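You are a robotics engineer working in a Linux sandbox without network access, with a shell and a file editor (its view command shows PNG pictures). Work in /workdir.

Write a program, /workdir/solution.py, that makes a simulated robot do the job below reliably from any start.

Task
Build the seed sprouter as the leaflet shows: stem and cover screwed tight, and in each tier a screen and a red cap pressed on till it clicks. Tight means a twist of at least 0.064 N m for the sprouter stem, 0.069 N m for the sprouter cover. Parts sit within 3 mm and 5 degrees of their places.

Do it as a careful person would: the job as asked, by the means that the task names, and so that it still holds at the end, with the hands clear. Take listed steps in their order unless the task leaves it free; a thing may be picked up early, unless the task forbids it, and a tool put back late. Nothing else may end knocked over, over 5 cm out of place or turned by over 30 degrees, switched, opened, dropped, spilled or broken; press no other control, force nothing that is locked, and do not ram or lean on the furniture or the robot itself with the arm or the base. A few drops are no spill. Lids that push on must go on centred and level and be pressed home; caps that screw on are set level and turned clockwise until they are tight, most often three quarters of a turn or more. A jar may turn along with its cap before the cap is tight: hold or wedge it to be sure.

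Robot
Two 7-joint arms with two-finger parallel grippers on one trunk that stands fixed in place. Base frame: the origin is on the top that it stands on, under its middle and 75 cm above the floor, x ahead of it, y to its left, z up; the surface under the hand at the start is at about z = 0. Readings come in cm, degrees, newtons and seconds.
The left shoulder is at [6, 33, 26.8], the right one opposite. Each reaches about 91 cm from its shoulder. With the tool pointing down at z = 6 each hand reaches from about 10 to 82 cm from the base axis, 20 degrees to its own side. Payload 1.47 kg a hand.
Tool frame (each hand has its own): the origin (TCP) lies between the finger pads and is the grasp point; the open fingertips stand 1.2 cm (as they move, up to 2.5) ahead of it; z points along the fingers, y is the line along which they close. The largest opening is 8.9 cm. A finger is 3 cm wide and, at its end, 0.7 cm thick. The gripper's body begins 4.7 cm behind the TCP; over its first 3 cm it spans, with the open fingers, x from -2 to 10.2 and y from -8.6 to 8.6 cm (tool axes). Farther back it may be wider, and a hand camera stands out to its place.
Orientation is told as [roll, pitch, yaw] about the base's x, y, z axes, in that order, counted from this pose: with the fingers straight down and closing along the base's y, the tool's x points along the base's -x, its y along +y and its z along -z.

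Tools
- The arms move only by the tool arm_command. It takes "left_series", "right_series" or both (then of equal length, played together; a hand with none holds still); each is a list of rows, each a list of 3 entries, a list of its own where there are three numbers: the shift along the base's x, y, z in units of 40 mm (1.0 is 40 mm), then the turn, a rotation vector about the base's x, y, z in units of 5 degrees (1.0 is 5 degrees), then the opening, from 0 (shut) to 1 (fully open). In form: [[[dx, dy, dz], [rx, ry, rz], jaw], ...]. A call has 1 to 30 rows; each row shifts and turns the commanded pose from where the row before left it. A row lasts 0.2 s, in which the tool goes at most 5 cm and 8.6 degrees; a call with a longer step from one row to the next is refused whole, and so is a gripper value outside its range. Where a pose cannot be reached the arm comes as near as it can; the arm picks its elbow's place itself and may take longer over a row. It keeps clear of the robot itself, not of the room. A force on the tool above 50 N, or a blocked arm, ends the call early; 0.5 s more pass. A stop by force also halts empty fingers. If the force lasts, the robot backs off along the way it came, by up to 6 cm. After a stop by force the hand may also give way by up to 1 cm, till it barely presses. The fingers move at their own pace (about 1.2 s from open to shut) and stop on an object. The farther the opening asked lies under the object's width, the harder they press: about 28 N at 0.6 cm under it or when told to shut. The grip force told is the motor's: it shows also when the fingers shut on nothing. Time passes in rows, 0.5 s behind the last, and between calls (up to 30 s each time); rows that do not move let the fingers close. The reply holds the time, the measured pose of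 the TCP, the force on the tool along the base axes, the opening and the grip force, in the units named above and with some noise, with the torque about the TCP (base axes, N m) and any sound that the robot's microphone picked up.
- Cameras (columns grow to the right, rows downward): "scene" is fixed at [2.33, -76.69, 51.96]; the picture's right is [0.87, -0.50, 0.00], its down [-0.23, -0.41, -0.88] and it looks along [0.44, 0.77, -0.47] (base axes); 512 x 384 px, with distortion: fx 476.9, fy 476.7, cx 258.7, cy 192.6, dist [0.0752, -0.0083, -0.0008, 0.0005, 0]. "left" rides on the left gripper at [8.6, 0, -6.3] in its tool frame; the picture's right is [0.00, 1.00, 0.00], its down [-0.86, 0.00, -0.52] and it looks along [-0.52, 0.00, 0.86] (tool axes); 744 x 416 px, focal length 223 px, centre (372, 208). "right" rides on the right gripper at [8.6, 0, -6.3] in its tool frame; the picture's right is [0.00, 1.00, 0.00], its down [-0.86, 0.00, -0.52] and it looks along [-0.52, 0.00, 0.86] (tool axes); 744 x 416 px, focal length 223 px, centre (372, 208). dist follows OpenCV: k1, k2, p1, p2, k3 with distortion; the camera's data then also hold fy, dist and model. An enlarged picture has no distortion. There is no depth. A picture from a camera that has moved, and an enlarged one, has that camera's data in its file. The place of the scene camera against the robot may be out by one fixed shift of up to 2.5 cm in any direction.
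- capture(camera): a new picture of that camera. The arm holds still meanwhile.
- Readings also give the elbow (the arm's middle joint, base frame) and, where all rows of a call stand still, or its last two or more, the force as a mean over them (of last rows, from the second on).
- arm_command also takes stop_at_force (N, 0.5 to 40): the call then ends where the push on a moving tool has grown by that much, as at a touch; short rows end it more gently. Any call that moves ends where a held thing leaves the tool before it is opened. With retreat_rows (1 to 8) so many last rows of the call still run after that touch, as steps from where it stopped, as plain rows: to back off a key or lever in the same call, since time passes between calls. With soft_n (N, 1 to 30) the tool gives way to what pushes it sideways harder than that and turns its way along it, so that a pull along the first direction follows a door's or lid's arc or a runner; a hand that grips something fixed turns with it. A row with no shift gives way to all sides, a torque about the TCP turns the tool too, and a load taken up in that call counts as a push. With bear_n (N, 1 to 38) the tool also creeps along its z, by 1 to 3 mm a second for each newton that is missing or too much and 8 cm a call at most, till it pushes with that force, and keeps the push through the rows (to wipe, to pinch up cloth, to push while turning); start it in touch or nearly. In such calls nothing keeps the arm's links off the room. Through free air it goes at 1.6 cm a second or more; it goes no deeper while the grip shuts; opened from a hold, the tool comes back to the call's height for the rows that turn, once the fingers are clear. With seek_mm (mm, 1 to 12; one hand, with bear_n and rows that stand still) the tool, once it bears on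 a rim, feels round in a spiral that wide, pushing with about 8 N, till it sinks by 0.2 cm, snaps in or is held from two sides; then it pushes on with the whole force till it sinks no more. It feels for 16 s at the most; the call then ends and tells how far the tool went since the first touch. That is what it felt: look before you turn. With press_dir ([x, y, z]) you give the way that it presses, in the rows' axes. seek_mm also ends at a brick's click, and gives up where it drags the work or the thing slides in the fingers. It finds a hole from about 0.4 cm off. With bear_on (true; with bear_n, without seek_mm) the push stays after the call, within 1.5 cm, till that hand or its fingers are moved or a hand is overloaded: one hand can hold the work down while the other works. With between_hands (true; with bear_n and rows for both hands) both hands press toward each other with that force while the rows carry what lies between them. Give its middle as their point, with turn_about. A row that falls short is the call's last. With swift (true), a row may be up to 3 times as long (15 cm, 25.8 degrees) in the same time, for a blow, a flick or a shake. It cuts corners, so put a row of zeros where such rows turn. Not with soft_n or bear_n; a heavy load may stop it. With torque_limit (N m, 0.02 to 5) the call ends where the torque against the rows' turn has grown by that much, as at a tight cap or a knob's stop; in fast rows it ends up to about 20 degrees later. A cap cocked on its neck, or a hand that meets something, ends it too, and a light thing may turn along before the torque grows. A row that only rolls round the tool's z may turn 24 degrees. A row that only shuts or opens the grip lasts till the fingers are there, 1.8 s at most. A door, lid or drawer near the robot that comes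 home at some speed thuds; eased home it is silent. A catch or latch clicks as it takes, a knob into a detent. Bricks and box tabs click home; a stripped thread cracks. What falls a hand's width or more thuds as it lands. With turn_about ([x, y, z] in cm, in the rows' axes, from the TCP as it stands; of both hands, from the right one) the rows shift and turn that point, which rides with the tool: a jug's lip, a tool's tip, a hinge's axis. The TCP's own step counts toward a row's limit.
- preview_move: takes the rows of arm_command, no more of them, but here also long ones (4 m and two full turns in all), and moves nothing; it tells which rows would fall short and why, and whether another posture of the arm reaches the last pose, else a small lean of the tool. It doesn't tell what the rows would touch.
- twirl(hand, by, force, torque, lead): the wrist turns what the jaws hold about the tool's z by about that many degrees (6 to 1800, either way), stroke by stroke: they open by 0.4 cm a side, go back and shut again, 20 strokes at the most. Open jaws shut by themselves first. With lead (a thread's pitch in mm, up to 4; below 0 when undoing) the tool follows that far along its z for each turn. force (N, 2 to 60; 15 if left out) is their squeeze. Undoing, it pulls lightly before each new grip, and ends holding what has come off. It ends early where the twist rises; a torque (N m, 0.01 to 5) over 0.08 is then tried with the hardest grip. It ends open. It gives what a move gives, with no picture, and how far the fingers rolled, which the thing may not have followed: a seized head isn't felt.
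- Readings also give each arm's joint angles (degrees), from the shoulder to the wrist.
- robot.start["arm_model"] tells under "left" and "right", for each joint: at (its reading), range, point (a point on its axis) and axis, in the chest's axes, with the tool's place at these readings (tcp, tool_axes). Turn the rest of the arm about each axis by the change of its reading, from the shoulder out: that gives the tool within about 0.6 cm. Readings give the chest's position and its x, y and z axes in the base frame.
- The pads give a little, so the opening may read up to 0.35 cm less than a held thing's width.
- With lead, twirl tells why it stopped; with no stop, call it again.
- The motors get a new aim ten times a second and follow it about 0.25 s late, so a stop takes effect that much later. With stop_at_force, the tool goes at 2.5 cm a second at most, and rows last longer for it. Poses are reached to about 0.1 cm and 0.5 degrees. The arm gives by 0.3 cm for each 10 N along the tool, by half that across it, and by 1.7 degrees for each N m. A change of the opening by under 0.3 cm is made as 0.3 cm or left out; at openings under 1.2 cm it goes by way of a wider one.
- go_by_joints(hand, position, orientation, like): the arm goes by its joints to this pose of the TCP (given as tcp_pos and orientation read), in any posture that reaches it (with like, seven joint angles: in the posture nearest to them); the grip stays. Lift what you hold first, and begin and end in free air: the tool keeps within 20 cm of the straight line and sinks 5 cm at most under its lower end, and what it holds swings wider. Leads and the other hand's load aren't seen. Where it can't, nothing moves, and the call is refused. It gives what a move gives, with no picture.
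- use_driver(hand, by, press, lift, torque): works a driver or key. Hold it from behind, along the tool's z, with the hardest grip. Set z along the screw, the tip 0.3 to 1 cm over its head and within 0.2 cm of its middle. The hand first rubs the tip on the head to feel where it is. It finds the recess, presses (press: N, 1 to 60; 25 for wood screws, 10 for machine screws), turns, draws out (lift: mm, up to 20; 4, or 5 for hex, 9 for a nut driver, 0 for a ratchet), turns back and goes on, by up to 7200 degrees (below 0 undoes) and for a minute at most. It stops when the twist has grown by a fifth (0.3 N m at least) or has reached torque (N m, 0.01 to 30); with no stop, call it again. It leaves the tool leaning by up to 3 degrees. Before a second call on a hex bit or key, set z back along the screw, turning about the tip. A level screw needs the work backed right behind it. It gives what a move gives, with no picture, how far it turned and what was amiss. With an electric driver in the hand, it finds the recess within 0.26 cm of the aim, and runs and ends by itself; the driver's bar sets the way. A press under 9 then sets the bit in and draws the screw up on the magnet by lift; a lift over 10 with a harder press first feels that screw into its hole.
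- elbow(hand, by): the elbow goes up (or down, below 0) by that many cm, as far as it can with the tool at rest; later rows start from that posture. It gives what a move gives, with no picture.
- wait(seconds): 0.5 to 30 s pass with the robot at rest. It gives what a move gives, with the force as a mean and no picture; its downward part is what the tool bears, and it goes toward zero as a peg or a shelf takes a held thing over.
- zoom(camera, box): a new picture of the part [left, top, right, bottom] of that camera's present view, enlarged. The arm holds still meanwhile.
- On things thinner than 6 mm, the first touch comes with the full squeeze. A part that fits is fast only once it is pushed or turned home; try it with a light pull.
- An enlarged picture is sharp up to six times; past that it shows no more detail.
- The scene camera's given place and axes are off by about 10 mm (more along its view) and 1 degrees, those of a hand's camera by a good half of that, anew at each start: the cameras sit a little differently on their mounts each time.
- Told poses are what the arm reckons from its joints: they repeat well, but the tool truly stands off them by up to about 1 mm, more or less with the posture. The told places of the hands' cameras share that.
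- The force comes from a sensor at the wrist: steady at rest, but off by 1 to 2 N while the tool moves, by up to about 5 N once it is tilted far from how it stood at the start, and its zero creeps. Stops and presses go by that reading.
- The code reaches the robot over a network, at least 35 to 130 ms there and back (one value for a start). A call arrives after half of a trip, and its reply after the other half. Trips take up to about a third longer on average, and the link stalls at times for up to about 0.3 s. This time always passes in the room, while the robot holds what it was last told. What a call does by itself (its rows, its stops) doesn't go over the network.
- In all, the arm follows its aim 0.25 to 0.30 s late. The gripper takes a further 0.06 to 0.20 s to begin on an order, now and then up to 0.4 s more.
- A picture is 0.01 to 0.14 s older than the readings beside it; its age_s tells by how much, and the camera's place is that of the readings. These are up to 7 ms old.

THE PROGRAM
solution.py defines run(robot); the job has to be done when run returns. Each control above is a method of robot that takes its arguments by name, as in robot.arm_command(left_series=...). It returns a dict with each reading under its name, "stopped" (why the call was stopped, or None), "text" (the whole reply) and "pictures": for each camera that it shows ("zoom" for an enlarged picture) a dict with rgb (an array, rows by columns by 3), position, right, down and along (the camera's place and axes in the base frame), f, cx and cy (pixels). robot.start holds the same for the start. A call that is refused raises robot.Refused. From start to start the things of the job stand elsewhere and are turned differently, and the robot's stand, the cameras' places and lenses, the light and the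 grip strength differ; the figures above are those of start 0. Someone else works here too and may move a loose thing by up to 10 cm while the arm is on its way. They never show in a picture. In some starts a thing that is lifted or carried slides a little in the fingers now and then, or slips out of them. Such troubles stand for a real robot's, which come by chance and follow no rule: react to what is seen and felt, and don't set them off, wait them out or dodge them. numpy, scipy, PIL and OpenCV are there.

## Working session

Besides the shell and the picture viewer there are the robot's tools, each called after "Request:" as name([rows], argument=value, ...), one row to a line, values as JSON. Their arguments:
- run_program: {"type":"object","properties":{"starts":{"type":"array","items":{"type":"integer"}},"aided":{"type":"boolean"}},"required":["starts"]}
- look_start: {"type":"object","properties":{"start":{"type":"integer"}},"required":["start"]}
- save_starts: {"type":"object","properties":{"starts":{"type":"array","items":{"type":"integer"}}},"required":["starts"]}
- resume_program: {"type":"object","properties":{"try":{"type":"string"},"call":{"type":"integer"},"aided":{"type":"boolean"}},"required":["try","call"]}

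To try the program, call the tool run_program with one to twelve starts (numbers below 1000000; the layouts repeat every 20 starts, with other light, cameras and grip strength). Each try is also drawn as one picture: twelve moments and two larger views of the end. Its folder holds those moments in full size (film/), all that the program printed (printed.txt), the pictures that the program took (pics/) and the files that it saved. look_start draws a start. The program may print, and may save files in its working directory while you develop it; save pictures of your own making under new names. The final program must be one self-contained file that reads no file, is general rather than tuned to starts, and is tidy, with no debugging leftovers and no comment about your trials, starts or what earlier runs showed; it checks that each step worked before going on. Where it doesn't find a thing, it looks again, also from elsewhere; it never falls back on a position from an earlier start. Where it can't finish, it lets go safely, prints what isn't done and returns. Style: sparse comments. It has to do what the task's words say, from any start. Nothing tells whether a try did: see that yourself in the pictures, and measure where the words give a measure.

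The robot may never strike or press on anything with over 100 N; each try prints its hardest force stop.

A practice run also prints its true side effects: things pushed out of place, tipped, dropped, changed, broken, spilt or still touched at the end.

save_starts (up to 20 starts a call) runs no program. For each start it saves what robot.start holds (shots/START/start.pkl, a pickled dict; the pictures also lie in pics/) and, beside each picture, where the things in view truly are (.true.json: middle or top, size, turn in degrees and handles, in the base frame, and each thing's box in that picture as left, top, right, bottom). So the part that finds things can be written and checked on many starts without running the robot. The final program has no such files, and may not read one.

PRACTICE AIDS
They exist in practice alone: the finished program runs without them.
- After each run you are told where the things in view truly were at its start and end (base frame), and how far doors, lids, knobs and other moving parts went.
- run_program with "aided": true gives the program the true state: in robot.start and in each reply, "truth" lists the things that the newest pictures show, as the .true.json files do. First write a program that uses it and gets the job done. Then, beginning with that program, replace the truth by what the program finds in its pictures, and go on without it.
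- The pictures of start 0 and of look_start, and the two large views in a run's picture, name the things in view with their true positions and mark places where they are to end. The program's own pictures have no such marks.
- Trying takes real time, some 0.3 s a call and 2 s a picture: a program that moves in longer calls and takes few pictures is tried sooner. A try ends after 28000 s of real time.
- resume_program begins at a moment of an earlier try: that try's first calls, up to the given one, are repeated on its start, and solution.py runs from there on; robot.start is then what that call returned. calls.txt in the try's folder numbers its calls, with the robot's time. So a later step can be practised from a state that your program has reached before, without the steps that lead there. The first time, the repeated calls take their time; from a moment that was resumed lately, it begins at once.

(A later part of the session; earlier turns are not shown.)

```bash
cd /workdir; cat src/c_find.py src/d_arm.py
```

```text
SHAPES = {"base": BASE, "stem": STEM, "tier": TIER, "screen": SCREEN, "cap": CAP, "cover": COVER}
DISCS = ["base", "tier", "screen", "cover"]
BOARD_TOP, BOARD_TRIM = 0.9, 1.05
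SPIGOT_RADIUS, SPIGOT_TOP = 3.6, 1.6
ON_CHAMFER = 135
CELL = 0.125
AREA = np.stack(np.meshgrid(np.arange(8, 66, CELL), np.arange(-44, 44, CELL), [0.0], indexing="ij"), -1)[:, :, 0]


def redness(rgb):
    r, g, b = np.moveaxis(rgb, -1, 0)
    return (r - g - np.abs(g - b)) / (r + 20)


def greenness(rgb):
    return (rgb[..., 1] - rgb[..., ::2].max(-1)) / (rgb[..., 1] + 20)


def whiteness(rgb):
    return rgb.min(-1) / 255


def top_view(view, z):
    """The work area at one height, seen from straight above, and where it shows."""
    shown = view.shows(AREA[::4, ::4] + z * UP, 0.2).astype(np.uint8)
    shown = cv2.resize(cv2.erode(shown, np.ones((3, 3))), AREA.shape[1::-1], interpolation=cv2.INTER_NEAREST)
    return view.colours(AREA + z * UP), shown > 0


def peaks(score, floor, count):
    top = (score >= cv2.dilate(score, np.ones((17, 17)))) & (score > floor)
    return AREA[top][np.argsort(-score[top])[:count]]


class Board:
    """The blue board's rectangle, and the zone behind it where the leaflet leans."""

    def __init__(self, views):
        blue, shown = 0, 1e-3
        for view in views:
            rgb, seen = top_view(view, BOARD_TOP)
            blue = blue + seen * (rgb[..., 2] > 0.85 * rgb[..., :2].max(-1)) * (rgb[..., 0] < rgb[..., 1])
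            shown = shown + seen
        blue = blue / shown
        rows = self.longest(blue.mean(1) > 0.3 * blue.mean(1).max())
        columns = self.longest(blue[rows[0]:rows[1] + 1].mean(0) > 0.1)
        self.low = AREA[rows[0], columns[0], :2] - BOARD_TRIM
        self.high = AREA[rows[1], columns[1], :2] + BOARD_TRIM

    @staticmethod
    def longest(flags):
        ends = np.flatnonzero(np.diff(np.r_[0, flags, 0])).reshape(-1, 2)
        return ends[np.diff(ends).argmax()] - [0, 1] if len(ends) else (0, 0)

    def outside(self, points):
        return np.maximum(self.low - points[..., :2], points[..., :2] - self.high).max(-1)

    def level(self, point):
        return BOARD_TOP * (self.outside(point) < 0)

    def before_leaflet(self, points):
        ahead = (self.high[0] + 2.5 - points[..., 0]) * 0.92 + 0.39 * points[..., 2]
        return np.maximum(np.maximum(ahead, np.abs(points[..., 1]) - 27), points[..., 2] - 28)

    def resting(self, point, radius):
        """Poses that a disc may lie in here: flat, or tipped over the board's near or far edge."""
        poses = [frame(point * [1, 1, 0] + self.level(point) * UP)]
        for over, way in ((self.low[0] - point[0], -1), (point[0] - self.high[0], 1)):
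            if -0.7 < over < radius:
                angle = np.arctan2(BOARD_TOP, radius + over)
                poses.append(frame([point[0], point[1], radius * np.sin(angle)], spin([0, way * np.degrees(angle), 0])))
        return poses


def on_table(spot, board):
    return board.before_leaflet(spot) > 0.5 and 11 < spot[0] < 65 and abs(spot[1]) < 42


def ring_scores(view, z, radii):
    """How well a circular edge of each radius fits round each spot of the work area."""
    rgb, shown = top_view(view, z)
    gx, gy = (cv2.Sobel(rgb, cv2.CV_32F, *order) / 8 for order in ((0, 1), (1, 0)))
    power = (gx ** 2 + gy ** 2).sum(-1)
    damp = shown / (power + 4 * np.median(power) + 0.1)
    cosine, sine = (gx ** 2 - gy ** 2).sum(-1) * damp, 2 * (gx * gy).sum(-1) * damp
    offsets = np.arange(-7, 7.01, CELL)
    plane = offsets[:, None] + 1j * offsets
    for radius in radii:
        ring = np.exp(-0.5 * ((np.abs(plane) - radius) / 0.13) ** 2)
        ring = ring / ring.sum() * np.exp(2j * np.angle(plane))
        yield (cv2.filter2D(cosine.astype(np.float32), -1, ring.real, borderType=cv2.BORDER_CONSTANT)
               + cv2.filter2D(sine.astype(np.float32), -1, ring.imag, borderType=cv2.BORDER_CONSTANT))


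def looks_like(view, kind, pose):
    """Whether the colours at this pose are those of the kind of part."""
    def colours(r, z):
        points = apply(pose, circle(r, z))
        return view.colours(points)[view.shows(points)]

    plate, outer = colours(3.8, 0.4), colours(5.7, 3.0)
    if len(plate) < 10:
        return False
    green = np.mean(greenness(plate) > 0.08)
    if kind == "screen":
        return green > 0.6
    if kind == "base":
        return len(outer) > 8 and np.mean((outer[:, 0] > outer[:, 2]) & (whiteness(outer) > 0.4)) > 0.45
    knob = colours(0.6, 3.1)
    knob = len(knob) > 0 and np.median(greenness(knob)) > 0.08
    return green < 0.3 and knob == (kind == "cover")


def best_fit(views, shape, guesses, spread):
    return max((fit(views, shape, guess, spread) for guess in guesses), key=lambda found: found[1])


def find_discs(view, board):
    screen, cover, floor = ring_scores(view, 0.9, (4.98, 5.6, 5.35))
    base, rim = ring_scores(view, 3.7, (6.5, 5.37))
    scores = {"base": base, "screen": screen, "cover": cover,
              "tier": (rim + cv2.dilate(floor, np.ones((5, 5)))) / 2}
    for kind, score in scores.items():
        for spot in peaks(score, 0.12, 6):
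            guesses = board.resting(spot, SHAPES[kind].radius)
            if on_table(spot, board) and looks_like(view, kind, guesses[0]):
                pose, match = best_fit([view], SHAPES[kind], guesses, freedom((0.35, 0.35, 0.3), (1.5, 1.5, 0)))
                yield kind, pose, match


def lying(middle, direction, shape, angle=90):
    """The pose of a rod that is tipped by this angle, with its upper end toward this bearing."""
    return frame(middle, spin(UP * direction) @ spin([0, angle, 0])) @ frame(-UP * shape.height / 2)


def is_lying(pose):
    return 30 < lean(pose) < 150


def middle_of(pose, shape):
    return apply(pose, UP * shape.height / 2)


def red_spots(view, z):
    """Middles of red patches of about a cap's size, taken to lie at this height."""
    mask = cv2.morphologyEx((redness(view.smooth) > 0.33).astype(np.uint8), cv2.MORPH_CLOSE, np.ones((3, 3)))
    _, _, stats, middles = cv2.connectedComponentsWithStats(mask)
    for area, pixel in zip(stats[1:, cv2.CC_STAT_AREA], middles[1:]):
        spot = view.on_level(pixel, z)
        if 1.2 < area / view.scale(spot) ** 2 < 6.5:
            yield pixel


def find_caps(view, board):
    for pixel in red_spots(view, 1.2):
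        spot = view.on_level(pixel, 0.8 + board.level(view.on_level(pixel, 1.2)))
        if on_table(spot, board) and view.shows(spot + circle(1.2, 0)).all():
            yield "cap", lying(spot, 0, CAP), float(redness(view.colours(spot + circle(0.4, 0))).mean())


def bar_score(white, direction, length):
    """How much whiter a bar of the stem's width is than the ground on either side of it."""
    offsets = np.arange(-5, 5.01, CELL)
    plane = (offsets[:, None] + 1j * offsets) * np.exp(-1j * np.radians(direction))
    means = []
    for side in (0, -1.3, 1.3):
        strip = ((np.abs(plane.real) < length / 2) & (np.abs(plane.imag - side) < 0.3)).astype(np.float32)
        means.append(cv2.filter2D(white, -1, strip / strip.sum()))
    return means[0] - np.maximum(means[1], means[2])


def find_standing_stem(views, board):
    spots = AREA[::2, ::2]
    scores = []
    for view in views:
        across = np.cross(unit((spots - view.eye[:3, 3]) * [1, 1, 0]), UP)
        score = 0
        for z in np.arange(1.5, 9.6, 1.0):
            middle, left, right = (whiteness(view.colours(spots + z * UP + s * across)) for s in (0, -1.15, 1.15))
            score = score + np.clip(middle - np.maximum(left, right), -0.1, 0.15) / 9
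        scores.append(np.where(view.shows(spots) & view.shows(spots + 10 * UP), score, 1))
    score = np.min(scores, axis=0) * ((np.array(scores) < 1).sum(0) > 1) * (board.before_leaflet(spots) > 1)
    score = cv2.GaussianBlur(cv2.resize(score.astype(np.float32), AREA.shape[1::-1]), (0, 0), 1)
    for spot in peaks(score, 0.02, 4):
        guess = frame(spot + board.level(spot) * UP)
        fits = [fit([view], STEM, guess, freedom((0.25, 0.25, 0.1), (0.3, 0.3, 0)))
                for view in views if view.shows(np.array([spot, spot + 10 * UP])).all()]
        if fits:
            yield "stem", max(fits, key=lambda found: found[1])[0], np.mean([match for _, match in fits])


def find_lying_stem(view, board):
    rgb, shown = top_view(view, 1.3)
    directions = np.arange(0, 180, 7.5)
    scores = np.array([bar_score(whiteness(rgb), direction, 8.5) for direction in directions])
    for spot in peaks(scores.max(0) * shown * (board.before_leaflet(AREA) > 0), 0.06, 3):
        row, column = np.round((spot - AREA[0, 0])[:2] / CELL).astype(int)
        direction = directions[scores[:, row, column].argmax()]
        guesses = [lying(spot + 0.6 * heading(way) + (board.level(spot) + 0.7) * UP, way, STEM)
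                   for way in (direction, direction + 180)]
        yield ("stem",) + best_fit([view], STEM, guesses, freedom((0.5, 0.5, 0.3), (2, 2, 3)))


def behind_stack(view, point, base, height):
    sight = np.linspace(point, view.eye[:3, 3], 80) - base[:3, 3]
    return np.any((norm(sight[:, :2], axis=1) < 5) & (sight[:, 2] < height))


def find_stack(views, shape, known, others):
    """Where the stack stands: where it stood, unless its shape fits clearly better at another of these poses."""
    def rating(base):
        matches = [fit([view], shape, base, freedom((0.3, 0.3, 0.1), (0.3, 0.3, 0)))[1]
                   for view in views if view.shows(apply(base, circle(4, 3))).mean() > 0.9]
        return np.mean(matches or 0) + 0.05 * (base is known)

    others = [base for base in others if apart(base, known) > 0.7][:3]
    return max([known] + others, key=rating) if others else known


def find_parts(views, board, base, stack):
    """The base with the stack's shape on it, and the loose parts by kind, the surest first."""
    parts = {kind: [] for kind in SHAPES}

    def collect(found, floor, gap, rivals):
        for kind, pose, match in sorted(found, key=lambda item: -item[2]):
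            if match > floor and all(apart(pose, other) > gap for rival in rivals for other in parts[rival]):
                parts[kind].append(pose)

    discs = [found for view in views for found in find_discs(view, board)]
    collect([found for found in discs if found[0] == "base"], 0.33, 1, ["base"])
    base = find_stack(views, stack, base, [board.resting(pose[:3, 3], 0)[0] for pose in parts["base"]])
    parts["base"] = [base]
    collect([found for found in discs if found[0] != "base"], 0.33, 5, DISCS)
    collect([found for view in views for found in find_caps(view, board)
             if not behind_stack(view, middle_of(found[1], CAP), base, stack.height)], 0, 1.2, ["cap"])
    if stack.height < STEM.height:
        collect(find_standing_stem(views, board), 0.55, 5, DISCS + ["stem"])
        if not parts["stem"]:
            collect([found for view in views for found in find_lying_stem(view, board)], 0.5, 2, ["stem"])
    del parts["base"]
    return base, {kind: [pose for pose in poses if apart(pose, base) > 6.5 or is_lying(pose)]
                  for kind, poses in parts.items()}


def spigot_score(view, tops):
    """High where a small white ring with a dark bore lies."""
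    bore, ring = (view.colours(tops[:, None] + circle(r, 0, 12)).mean(-1) for r in (0.09, 0.27))
    return (np.sort(ring, 1)[:, :8].mean(1) - bore.mean(1)) / (ring.mean(1) + 30) * view.shows(tops)


def hole_score(view, middles):
    """High where a round gap lies in the green plate, which glare may bleach."""
    inner, outer = (view.colours(middles[:, None] + circle(r, 0, 16)) for r in (0.42, 0.64))
    greener = np.clip(greenness(outer) - greenness(inner), -0.1, 0.4).mean(1)
    contrast = np.percentile(norm(outer - inner, axis=-1) / (norm(outer + inner, axis=-1) / 2 + 30), 25, axis=1)
    return (greener + contrast) * (np.median(greenness(inner), axis=1) < 0.15) * view.shows(middles)


def find_mark(view, kind, pose, within=180, floor=0.05):
    """Turns a tier's or screen's pose so that its x points to the spigot or hole. None if unseen."""
    angles = np.arange(-within, within, 0.5)
    ring = SPIGOT_RADIUS * np.array([heading(angle) for angle in angles])
    scorer, z = (spigot_score, SPIGOT_TOP) if kind == "tier" else (hole_score, 0.3)
    score = scorer(view, apply(pose, ring + z * UP))
    best = angles[score.argmax()]
    off = wrap(angles - best)
    if score.max() < score[np.abs(off) > 15].max(initial=0) + floor:
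        return None
    weight = np.maximum(score - 0.6 * score.max(), 0) * (np.abs(off) < 8)
    return turned(pose, best + np.average(off, weights=weight))


def locate_cap(views, near, reach=2.5):
    """The pose of a cap that two views show within reach of this point, at about its height, or None."""
    rays = [[(view.eye[:3, 3], view.on_level(pixel, near[2])) for pixel in red_spots(view, near[2])] for view in views]
    middles = [crossing(first, second) for first in rays[0] for second in rays[1]]
    middles = [middle for middle, miss in middles
               if miss < 0.6 and norm((middle - near)[:2]) < reach and -1.5 < middle[2] - near[2] < 3]
    if not middles:
        return None
    middle = min(middles, key=lambda middle: norm(middle - near))
    spread = freedom((0.08, 0.08, 0.15), (0, 0, 9))
    fits = [fit(views, CAP, lying(middle, direction, CAP), spread) for direction in range(0, 360, 30)]
    fits += [fit(views, CAP, lying(middle, 0, CAP, angle), freedom((0.08, 0.08, 0.15), (1, 1, 0)))
             for angle in (0, 180)]
    if max(match for _, match in fits) < 0.6:
        fits += [fit(views, CAP, lying(middle, direction, CAP, ON_CHAMFER), spread) for direction in range(0, 360, 30)]
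    pose, match = max(fits, key=lambda found: found[1])
    return pose if match > 0.35 else None


TRAVEL_HEIGHT = 23.0
WRIST = 24.7
BUMP = 7
ROLL_LIMIT, HOLD_DOWN = 135, 8
FIRM_TWIST, FULL_TWIST = 0.09, 0.135
PUSHES, GIVE = (14, 24, 32, 39, 44, 47, 47, 47, 60), np.array([0.028, 0.028, 0.047])


class Trouble(Exception):
    """Something went wrong that a fresh look and another try may mend."""


def camera_side(tool):
    return bearing(tool[:3, 1]) + 90


class Arm:
    """One arm with its hand and camera. aim is the pose that it was last told to take."""

    def __init__(self, robot, name, readings):
        self.robot, self.name, self.side, self.readings = robot, name, SIDES[name], readings
        self.shoulder = np.add(robot.start["arm_model"][name]["point"][0], robot.start["chest position"])
        self.aim, self.opening, self.mount = self.pose, WIDEST, CAMERA
        self.camera_shift = robot.start["pictures"][name]["position"] - (self.pose @ CAMERA)[:3, 3]
        self.parked, self.load, self.fastened = False, None, False
        self.out_of_reach = []

    def reading(self, name):
        return np.array(self.readings[f"{self.name}_{name}"])

    @property
    def pose(self):
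        axes = Rotation.from_euler("xyz", self.reading("orientation"), degrees=True).as_matrix()
        return frame(self.reading("tcp_pos"), axes @ DOWN)

    @property
    def width(self):
        return float(self.reading("grip_width"))

    def call(self, control, **arguments):
        try:
            reply = getattr(self.robot, control)(**arguments)
        except self.robot.Refused as refusal:
            raise Trouble(f"{control} was refused: {refusal}")
        self.readings.update(reply)
        sounds = " ".join(line for line in reply["text"].splitlines() if line.startswith("heard"))
        self.fastened |= "snap" in sounds or "click" in sounds
        return reply

    def posture(self, tool):
        """The wrist's bearing and distance from the shoulder, and the hand's roll against the arm."""
        wrist = tool[:3, 3] - WRIST * tool[:3, 2] - self.shoulder
        return bearing(wrist), wrist, wrap(camera_side(tool) - bearing(wrist))

    def ease(self, tool):
        """1 where the arm takes this pose with room to spare, 0 at the limit of its reach."""
        if any(apart(tool, pose) < 6 and difference(tool, pose)[1] < 35 for pose in self.out_of_reach):
            return -1
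        _, wrist, roll = self.posture(tool)
        tip_camera_wrist = apply(tool, [(0, 0, 0), CAMERA[:3, 3], (0, 0, -WRIST)])[:, :2]
        own, other = (norm(tip_camera_wrist - self.shoulder[:2] * [1, side], axis=1) for side in (1, -1))
        gaps = np.r_[own - (13.5, 9.5, 19.5 if tool[2, 3] < 20 else 15), other - (20, 17, 22),
                     tip_camera_wrist[:2, 0] - (11, 5)]
        return min((158 - abs(roll)) / 40, gaps.min() / 6, (64 - norm(wrist)) / 8, 1)

    def play(self, poses, **options):
        rows = [[((b - a)[:3, 3] / 4).tolist(), (rotvec(b[:3, :3] @ a[:3, :3].T) / 5).tolist(), self.opening / WIDEST]
                for a, b in zip([self.aim] + poses, poses)]
        reply = self.call("arm_command", **{self.name + "_series": rows}, **options)
        self.aim, self.parked = self.pose if reply["stopped"] else poses[-1], False
        return reply["stopped"]

    def move(self, goal, step=4.0, touch=None):
        """Goes straight to a pose, step cm a row. Tells whether a push of touch newtons ended the move."""
        start = self.aim
        distance, angle = difference(start, goal)
        count = int(max(distance / step, angle / 6)) + 1
        path = [between(start, goal, (i + 1) / count) for i in range(count)] + [goal]
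        for first in range(0, len(path), 30):
            stopped = self.play(path[first:first + 30], **({"stop_at_force": touch} if touch else {}))
            if stopped and "as much as was asked" in stopped:
                line = (goal - start)[:3, 3]
                self.aim = between(start, goal, (self.pose - start)[:3, 3] @ line / (line @ line + 1e-9))
                return True
            if stopped and touch and "force on the tool" in stopped:
                return True
            if stopped:
                raise Trouble(stopped)
        if not touch:
            self.check_arrival()
        return False

    def check_arrival(self):
        distance, angle = difference(self.pose, self.aim)
        if distance > 0.7 or angle > 3:
            self.out_of_reach.append(self.aim)
            self.aim = self.pose
            raise Trouble(f"the {self.name} arm fell short of its aim")

    def approach(self, goal, step=0.5, allowance=0.0):
        """Goes gently to a pose. A touch is a fault, except within the allowance of it."""
        if not self.move(goal, step, BUMP):
            self.check_arrival()
        elif difference(self.aim, goal)[0] < allowance:
            self.move(raised(self.aim, 0.15))
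        else:
            raise Trouble(f"the {self.name} hand met something on its way")

    def rise(self):
        if self.aim[2, 3] < TRAVEL_HEIGHT - 0.5:
            self.move(raised(self.aim, TRAVEL_HEIGHT - self.aim[2, 3]), 2.5)

    def travel(self, goal):
        """Goes over everything on the table, and ends at the goal or high above it."""
        self.rise()
        goal = raised(goal, max(TRAVEL_HEIGHT - goal[2, 3], 0))
        try:
            self.swing_to(goal)
        except Trouble:
            self.out_of_reach.append(goal)
            self.swing_to(frame([38, 22 * self.side, 30], pointing(180 - 20 * self.side)))
            self.swing_to(goal)
            self.out_of_reach.pop()

    def swing_to(self, goal):
        azimuth, _, roll = self.posture(goal)
        angles = Rotation.from_matrix(goal[:3, :3] @ DOWN).as_euler("xyz", degrees=True)
        like = [-self.side * float(azimuth), -10, 0, 110, 0, 80, self.side * float(roll)]
        stopped = self.call("go_by_joints", hand=self.name, position=goal[:3, 3].tolist(),
                            orientation=angles.tolist(), like=like)["stopped"]
        self.aim, self.parked = self.pose if stopped else goal, False
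        if stopped:
            raise Trouble(stopped)
        self.check_arrival()

    def park(self):
        if not self.parked:
            self.travel(frame([25, 55 * self.side, 35], pointing(-90 * self.side)))
            self.parked = True

    def grip(self, opening):
        if opening != self.opening:
            self.opening = opening
            self.play([self.aim])
        return self.width

    def release(self, opening):
        self.load = None
        self.grip(opening)

    def seek(self):
        """Feels round for the hole under the held part."""
        self.play([self.aim] * 6, bear_n=8, seek_mm=3, press_dir=[0, 0, -1])
        self.aim = raised(self.pose, -0.25)

    def press(self):
        """Pushes down ever harder till something clicks, and steers so that the push stays straight."""
        start = self.aim
        for force in PUSHES:
            goal = shifted(self.aim, (self.reading("contact_force") - force * UP) * GIVE)
            if self.play([between(self.aim, goal, 0.5)] + [goal] * 4):
                return
            if self.fastened:
                break
        self.move(start, 0.6)

    def roll_back(self, position):
        """Sets the open hand upright at this position, and rolls it back for a new stroke."""
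        self.move(frame(position, pointing(camera_side(self.aim) + 180)))
        turn = self.posture(self.aim)[2] - ROLL_LIMIT
        self.play([turned(self.aim, angle) for angle in np.r_[np.linspace(0, turn, int(abs(turn) / 20) + 2), turn]])
        self.aim = frame(self.pose[:3, 3], self.aim[:3, :3])

    def screw(self, angles, **options):
        """Turns the held part clockwise and bears on it, which keeps the base from turning along."""
        stopped = self.play([turned(self.aim, angle) for angle in angles], bear_n=HOLD_DOWN, **options)
        if not stopped:
            self.aim = raised(self.aim, self.pose[2, 3] - GIVE[2] * HOLD_DOWN - self.aim[2, 3])
        elif "torque" not in stopped:
            raise Trouble(stopped)
        return bool(stopped)

    def spin_down(self):
        """One quick stroke. Tells whether the twist has begun to rise."""
        angle = np.clip(self.posture(self.aim)[2] + ROLL_LIMIT, 1, 238)
        return self.screw(np.r_[np.linspace(0, angle, int(angle / 8.6) + 2), angle], torque_limit=0.045)

    def tighten(self, zero):
        """Turns on in small steps. Tells whether the twist, read at rest, has got well above what is asked."""
        firm = 0
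        for count in range(30):
            step = 1.2 if firm else 3
            self.screw([step / 2] + [step] * 3)
            twist = self.reading("torque")[2] - zero
            firm += twist > FIRM_TWIST
            if twist > FULL_TWIST or firm > 13:
                return True
            if count > 2 and twist < 0.03:
                break
        return False

    def zoom(self, box):
        picture = self.call("zoom", camera=self.name, box=[int(edge) for edge in box])["pictures"]["zoom"]
        axes = np.transpose([picture[axis] for axis in ("right", "down", "along")]) @ inv(CAMERA[:3, :3])
        axes = Rotation.from_matrix(axes).as_matrix()
        tool = frame(picture["position"] - self.camera_shift - axes @ CAMERA[:3, 3], axes)
        return View(picture, tool, self.mount, self.width)

    def look(self, pose, shape, margin=1.0):
        """An enlarged view of a shape at this pose."""
        points = apply(pose, np.concatenate([circle(r + margin, z + up * margin)
                                             for r, z in shape.circles for up in (-0.5, 0.5)]))
        local = apply(inv(self.pose @ self.mount), points)
        pixels = np.clip(local[:, :2] / np.maximum(local[:, 2:], 1) * FOCAL + PICTURE / 2, 0, PICTURE)
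        half = np.maximum(np.ptp(pixels, axis=0) / 2, 35)
        middle = np.clip((pixels.min(0) + pixels.max(0)) / 2, half, PICTURE - half)
        return self.zoom(np.r_[middle - half, middle + half])

    def viewpoint(self, point, side, tilt=22, off=0, height=TRAVEL_HEIGHT):
        """The tool's pose, camera toward this side, from which the point lies off the picture's middle."""
        tool = frame(UP * height, pointing(side + 180, tilt))
        eye = tool @ self.mount
        ray = tool[:3, :3] @ spin([0, off, 0]) @ self.mount[:3, 2]
        return shifted(tool, point - eye[:3, 3] - ray * (point[2] - eye[2, 3]) / ray[2])
```

```bash
cd /workdir; cat src/e_bench.py; sed -n 1,290p src/f_job.py
```

```text
SEQUENCE = ["stem"] + ["tier", "screen", "cap"] * 3 + ["cover"]
TIER_PITCH, STEM_TOP = 3.0, 13.2
SEATS = {"stem": 3.0, "tier": 3.0, "screen": 3.3, "cap": 3.6, "cover": 3.0}
TO_ROBOT = 180


def hand_boxes(opening):
    """The fingers, the camera, its bracket and the wrist."""
    return np.r_[finger_boxes(opening), [[(7, -2.5, -9), (10.2, 2.5, -4.7)], [(2, -2, -14), (10.2, 2, -8)],
                                         [(-5.5, -5, -30), (5, 5, -9)]]]


def room(tool, opening, points):
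    """The least gap between the hand and these points."""
    local = apply(inv(tool), points)
    local = local[(np.abs(local[:, :2]) < 13).all(1)]
    return min(np.maximum(low - local, local - high).max(1).min(initial=3) for low, high in hand_boxes(opening))


def pinches(tool, opening, points):
    """Whether one of these points lies between the fingers."""
    return (np.abs(apply(inv(tool), points)) < [1.3, opening / 2, finger_reach(opening)]).all(1).any()


class Bench:
    """What is known of the table: the board, the loose parts and the stack on the base."""

    def __init__(self, board, base):
        self.board, self.base = board, base
        self.parts = {}
        self.stack = []
        self.facing = TO_ROBOT

    @property
    def level(self):
        return self.stack.count("cap")

    def wanted(self, kind):
        return SEQUENCE.count(kind) - self.stack.count(kind)

    def take(self, kind):
        """Takes the loose part of this kind that lies nearest to the base off the list."""
        poses = self.parts[kind]
        if not poses:
            raise Trouble(f"no loose {kind} was found")
        return poses.pop(int(np.argmin([apart(pose, self.base) for pose in poses[:self.wanted(kind)]])))

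    def seat(self, kind):
        return SEATS[kind] + TIER_PITCH * self.level

    def place(self, kind):
        """Where the next part of this kind belongs."""
        facing = self.facing if kind in ("screen", "cap") else TO_ROBOT
        offset = SPIGOT_RADIUS * heading(facing) * (kind == "cap")
        return frame(self.base[:3, 3] + offset + UP * self.seat(kind), spin(UP * facing))

    def stack_shape(self):
        shape = BASE.carrying(STEM, SEATS["stem"]) if self.stack else BASE
        for kind, part in (("tier", TIER), ("screen", SCREEN)):
            if kind in self.stack:
                shape = shape.carrying(part, SEATS[kind] + TIER_PITCH * (self.stack.count(kind) - 1))
        return shape

    def obstacles(self, floor):
        """Points on all that stands higher than the floor: parts, stack, spigot, robot, peg, leaflet and board."""
        low, high = self.board.low, self.board.high
        points = [apply(self.base, self.stack_shape().surface())]
        points += [apply(pose, SHAPES[kind].surface()) for kind, poses in self.parts.items() for pose in poses]
        if self.stack.count("tier") > self.level:
            points += [apply(self.place("cap"), circle(0.3, z, 8)) for z in (0.5, 1.0)]
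        points += [circle(7.5, z, 40) + [6, 33 * side, 0] for z in range(30) for side in (-1, 1)]
        points += [circle(0.3, z, 8) + [(low[0] + high[0]) / 2 + 9.5, 0, 0] for z in (1.3, 2.1)]
        points.append([(high[0] + 2.5 + 0.42 * z, y, z) for y in range(-26, 40) for z in range(28 if y < 19 else 8)])
        top = np.mgrid[low[0]:high[0]:75j, low[1]:high[1]:150j, BOARD_TOP:BOARD_TOP:1j].reshape(3, -1).T
        points = np.concatenate(points + [top[self.board.outside(top) > -2]])
        return points[points[:, 2] > floor + 0.45]

    def free_spots(self):
        """Spots on the board with the gap round each."""
        low, high = self.board.low + 6, self.board.high - 6
        spots = np.mgrid[low[0]:high[0]:7j, low[1]:high[1]:21j, BOARD_TOP:BOARD_TOP:1j].reshape(3, -1).T
        points = self.obstacles(0.6)
        return [(spot, norm(points[:, :2] - spot[:2], axis=1).min()) for spot in spots]


TRIES, STROKES = 7, 18
HEAVIEST = 3.5
SWEEP_SHIFTS = 0, -7, 7
OUTLOOKS = (0, 22), (90, 22), (-90, 0), (-90, 22), (0, 0)
MARKED, THREADED = ("tier", "screen"), ("stem", "cover")
CALIBRATION_VIEWS = (135, -20, 0), (110, 15, 22), (50, 28, -5), (-15, 22, 14), (-75, -15, 0), (-130, 28, 0)


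class Hold:
    """How a part is held: its width, and where its axis passes the fingertips, in height and along the tool's x.

    It counts as let down into its place within slack of its seat.
    """

    def __init__(self, width, opening, tip, offset=0.0, tilt=0.0, slack=0.8):
        self.width, self.opening, self.tip, self.offset, self.tilt = width, opening, tip, offset, tilt
        self.slack = slack

    def grasp(self, side=0.0):
        """The tool's pose in the part's frame, with the camera toward this side."""
        axes = pointing(side + 180, self.tilt)
        return frame(UP * self.tip - axes @ [self.offset, 0, finger_reach(0)], axes)


HOLDS = {"stem": Hold(1.4, 3.0, 5.6, slack=0.65), "tier": Hold(2.4, 3.6, 1.4, 0.3, 24),
         "screen": Hold(3.25, 4.4, 1.3, 0.3, 24), "cap": Hold(1.6, 2.2, 1.1, 0.4, slack=0.5),
         "cover": Hold(3.0, 4.4, 1.5, slack=0.85)}
ROD_OPENING = 2.7


def rod_grasp(kind, turn=0, offset=0.0, aside=0.0, tilt=0, up=0.0):
    """A grasp from above on a lying rod, turned against its axis, with its middle off the tool's axis."""
    shape, slope = SHAPES[kind], np.sin(np.radians(tilt))
    hold = Hold(0, 0, up + 0.2 - shape.radius + 1.55 * abs(slope) + offset * slope, offset, tilt)
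    return frame(UP * shape.height / 2, spin([0, -90, 0])) @ hold.grasp(180 + turn) @ frame([0, aside, 0])


def leading_grasps(kind, pose):
    """The grasps that lead on to a part's place."""
    hold = HOLDS[kind]
    if lean(pose) > 120:
        return []
    if is_lying(pose):
        return [rod_grasp(kind, offset=hold.tip - SHAPES[kind].height / 2 - 1.7)]
    return [hold.grasp(side) for side in (range(-75, 76, 5) if kind in MARKED else range(0, 360, 15))]


def moving_grasps(kind, pose):
    """Sets of grasps that only serve to move a part to a better spot, the surest first."""
    hold, shape = HOLDS[kind], SHAPES[kind]
    if is_lying(pose):
        flat = inv(pose) @ lying(middle_of(pose, shape) - 0.3 * UP, bearing(pose[:3, 2]), shape)
        flat = flat if lean(pose) > 120 else frame()
        yield [flat @ rod_grasp(kind, turn, offset, aside, tilt) for turn in (180, 0) for tilt in (0, -15, 15)
               for aside in (0, -0.3, 0.3) for offset in (0, -1.1, 1.1, -1.6, 1.6) if offset * tilt <= 0]
        for up in (0, 0.95) * (kind == "cap"):
            yield [flat @ rod_grasp(kind, turn, offset, up=up)
                   for turn in range(90, 450, 15) for offset in sorted(np.arange(-1.4, 1.5, 0.2), key=abs)]
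    elif lean(pose) > 90:
        hold = Hold(0, 0, hold.tip, tilt=-15)
        yield [frame(UP * shape.height, DOWN) @ hold.grasp(side) for side in range(0, 360, 15)]
    else:
        yield [hold.grasp(side) for side in range(0, 360, 15)]


def set_down_pose(shape, grasp):
    """How a part held by this grasp is set down: upright, on its side, or so aslant that it falls on its side."""
    if grasp[2, 2] < -0.4:
        return frame()
    if grasp[2, 2] < 0.4:
        return lying(UP * shape.radius, 0, shape)
    return frame(UP * 1.6, pointing(0, 55) @ grasp[:3, :3].T) @ frame(-UP * shape.height / 2)


def opening_for(kind, pose, grasp):
    askew = abs(grasp[2, 1])
    return ROD_OPENING + 1.8 * askew * (1 - askew) if is_lying(pose) else HOLDS[kind].opening


def clearance(tool, opening, points):
    return 1.5 * room(tool, opening, points) - 0.3


def first_good(choices, rate):
    """The first choice that rates well, or else the best."""
    ratings = []
    for choice in choices:
        ratings.append(rate(choice))
        if ratings[-1] > 0.7:
            break
    return choices[np.argmax(ratings)]


def measure(views, kind, guess, spread, floor=0.35):
    pose, match = fit(views, SHAPES[kind], guess, spread)
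    if match < floor:
        raise Trouble(f"the {kind} is not where it was expected")
    return pose


def with_mark(view, kind, pose, within):
    marked = find_mark(view, kind, pose, within) if kind in MARKED else pose
    if marked is None:
        raise Trouble(f"the {kind}'s spigot or hole does not show")
    return marked


class Job:
    def __init__(self, robot):
        readings = dict(robot.start)
        self.arms = [Arm(robot, name, readings) for name in SIDES]
        self.bench = None
        self.offered, self.setbacks = False, 0

    @property
    def fastened(self):
        return any(arm.fastened for arm in self.arms)

    def begin_part(self, offered):
        """offered tells whether the part that is due has been brought to the stack."""
        self.offered = offered
        for arm in self.arms:
            arm.fastened = False

    def other(self, arm):
        return self.arms[arm is self.arms[0]]

    def go(self, arm, goal):
        self.other(arm).park()
        arm.travel(goal)

    # Looking

    def sweep(self, shift=0.0):
        """Overlapping views of the whole table from both hands."""
        views = []
        for arm in self.arms:
            arm.grip(WIDEST)
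            for y in (32, 10):
                axes = pointing(-90 * arm.side, 14)
                self.go(arm, frame([36 + shift, y * arm.side, 40] - axes @ CAMERA[:3, 3], axes))
                views.append((arm, arm.zoom([150, 6, 594, 254])))
        return views

    def calibrate(self, arm, base):
        """Finds how the hand's camera sits on its mount, from views of the base."""
        base, views = frame([base[0, 3], base[1, 3], BOARD_TOP]), []
        for roll, tilt, off in CALIBRATION_VIEWS:
            side = bearing(base[:3, 3] - arm.shoulder) + roll * arm.side
            tools = [arm.viewpoint(apply(base, 2 * UP), side, tilt + more, off) for more in (0, 10, 20)]
            tool = first_good(tools, lambda tool: arm.ease(tool) + 0.5)
            if arm.ease(tool) > 0:
                self.go(arm, tool)
                views.append(arm.look(base, BASE, 2.5))
        fits = [(view,) + fit([view], BASE, base, freedom((0.9, 0.9, 0.9), (1, 1, 0))) for view in views]
        fits = [(view, pose) for view, pose, match in fits if match > 0.4]
        if len(fits) < 4:
            raise Trouble("the base does not show well enough")
        mount, base, misfit = calibrate(*zip(*fits), BOARD_TOP)
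        if misfit > 3:
            raise Trouble("the views of the base do not agree")
        arm.mount = mount
        return base

    def prepare(self):
        for shift in SWEEP_SHIFTS:
            try:
                views = self.sweep(shift)
                board = Board([view for _, view in views])
                bases = [found for _, view in views for found in find_discs(view, board) if found[0] == "base"]
                if not bases:
                    raise Trouble("the base was not found")
                base = max(bases, key=lambda found: found[2])[1]
                for arm in self.arms[::-1]:
                    base = self.calibrate(arm, base)
                self.bench = Bench(board, base)
                return self.take_stock(views)
            except Trouble as trouble:
                print(f"Looking again: {trouble}.")
        raise Trouble("the base could not be measured")

    def take_stock(self, views):
        for arm, view in views:
            view.mount = arm.mount
        views = [view for _, view in views]
        bench = self.bench
        bench.board = Board(views)
        bench.base, bench.parts = find_parts(views, bench.board, bench.base, bench.stack_shape())

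    def hover(self, point, shift=0.0, arm=None):
        """Brings a camera over the point, after a setback from another side. Gives the arm used."""
        roll, tilt = OUTLOOKS[self.setbacks % len(OUTLOOKS)]

        def rating(way):
            arm, tool = way
            return (min(arm.ease(shifted(tool, tool[:3, 1] * s)) for s in (shift, -shift))
                    + 0.01 * arm.side * point[1] - 0.001 * abs(arm.posture(tool)[2] - roll)
                    - 0.015 * abs(180 - lean(tool) - tilt))

        arms, tilts = [arm] if arm else self.arms, (22, 0) if point[2] < 3 else (22,)
        arm, tool = max([(arm, arm.viewpoint(point, side, tilt))
                         for arm in arms for side in range(0, 360, 30) for tilt in tilts], key=rating)
        self.go(arm, shifted(tool, tool[:3, 1] * -shift))
        arm.grip(WIDEST)
        return arm

    def sight_cap(self, near, reach):
        """The pose of a cap within reach of this point, from two views. None if there is none."""
        arm, zone = self.hover(near, 5), Shape([(reach, 0)])
        first = arm.look(frame(near), zone)
        arm.move(shifted(arm.aim, arm.aim[:3, 1] * 10))
        return locate_cap([first, arm.look(frame(near), zone)], near, reach)

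    def inspect(self, kind, pose):
        """The pose of a loose part from a closer look."""
        shape = SHAPES[kind]
        if kind == "cap":
            pose = self.sight_cap(middle_of(pose, shape), 2.5)
            if pose is None:
                raise Trouble("the cap is not where it was expected")
            return pose
        view = self.hover(middle_of(pose, shape)).look(pose, shape, 1.5)
        turn = (1, 1, 4) if is_lying(pose) else (2, 2, 0)
        return with_mark(view, kind, measure([view], kind, pose, freedom((0.3, 0.3, 0.2), turn)), 180)

    def sight_stack(self, view):
        """Measures where the stack stands."""
        bench = self.bench
        spread = freedom((0.4, 0.4, 0.25), (0.3, 0.3, 0))
        pose, match = fit([view], bench.stack_shape(), frame(bench.base[:3, 3]), spread)
        if match < 0.25:
            raise Trouble("the base is not where it was expected")
        height = bench.seat("screen")
        bench.base = frame(apply(pose, UP * height) - UP * height)

    def sight_spigot(self, view):
        bench = self.bench
        tier = turned(bench.place("tier"), bench.facing - TO_ROBOT)
        tier = find_mark(view, "tier", tier, 15)
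        if tier is not None:
            bench.facing = bearing(tier[:3, 0])

    def in_hand(self, arm):
        """Measures how the held part sits in the fingers."""
        kind, grasp = arm.load
        guess = arm.pose @ inv(grasp)
        view = arm.look(guess, SHAPES[kind], 0.8)
        pose = measure([view], kind, guess, freedom((0.25, 0.1, 0.25), (1.5, 4, 1.5), view.tool[:3, :3]), 0.3)
        return inv(with_mark(view, kind, pose, 25)) @ view.tool

    # Handling

    def best_grasp(self, kind, pose, points, grasps, onward):
        """Rating, arm and grasp of the best way to take a part. A rating of 0 leaves little to spare."""
        place, ways = self.bench.place(kind), [(-np.inf, None, None)]
        for grasp in grasps:
            hand = pose @ grasp, opening_for(kind, pose, grasp), points
            gap = -1 if is_lying(pose) and pinches(*hand) else clearance(*hand)
            for arm in self.arms:
                rating = min(gap, arm.ease(pose @ grasp))
                if onward and kind in MARKED:
                    rating = min(rating, arm.ease(place @ grasp), 1.3 - abs(wrap(camera_side(grasp))) / 70)
                ways.append((rating + 0.002 * arm.side * pose[1, 3] + 0.05 * (not arm.parked), arm, grasp))
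        return max(ways, key=lambda way: way[0])

    def choose_grasp(self, kind, pose):
        """The arm and grasp for a part, and whether they lead on to its place."""
        points, ways = self.bench.obstacles(apply(pose, SHAPES[kind].surface())[:, 2].min()), []
        for rank, grasps in enumerate([leading_grasps(kind, pose), *moving_grasps(kind, pose)]):
            ways.append(self.best_grasp(kind, pose, points, grasps, rank == 0) + (rank,))
            if ways[-1][0] > 0.15:
                break
        rating, arm, grasp, rank = max(ways, key=lambda way: way[0] - 0.1 * way[3])
        if rating < -0.35:
            raise Trouble(f"no way to grasp the {kind} was found")
        return arm, grasp, rank == 0

    def close_on(self, arm, kind):
        opening = arm.opening
        if not -0.4 < arm.grip(0) - HOLDS[kind].width < 0.8:
            arm.release(opening)
            raise Trouble(f"the fingers did not close on the {kind}")

    def pick(self, arm, kind, pose, grasp):
        shape, opening = SHAPES[kind], opening_for(kind, pose, grasp)
        hover = 3.0 if is_lying(pose) else shape.height - HOLDS[kind].tip + 1.6
        self.go(arm, pose @ grasp)
        arm.grip(opening)
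        arm.approach(raised(pose @ grasp, hover), 2.0)
        view = arm.look(pose, shape)
```

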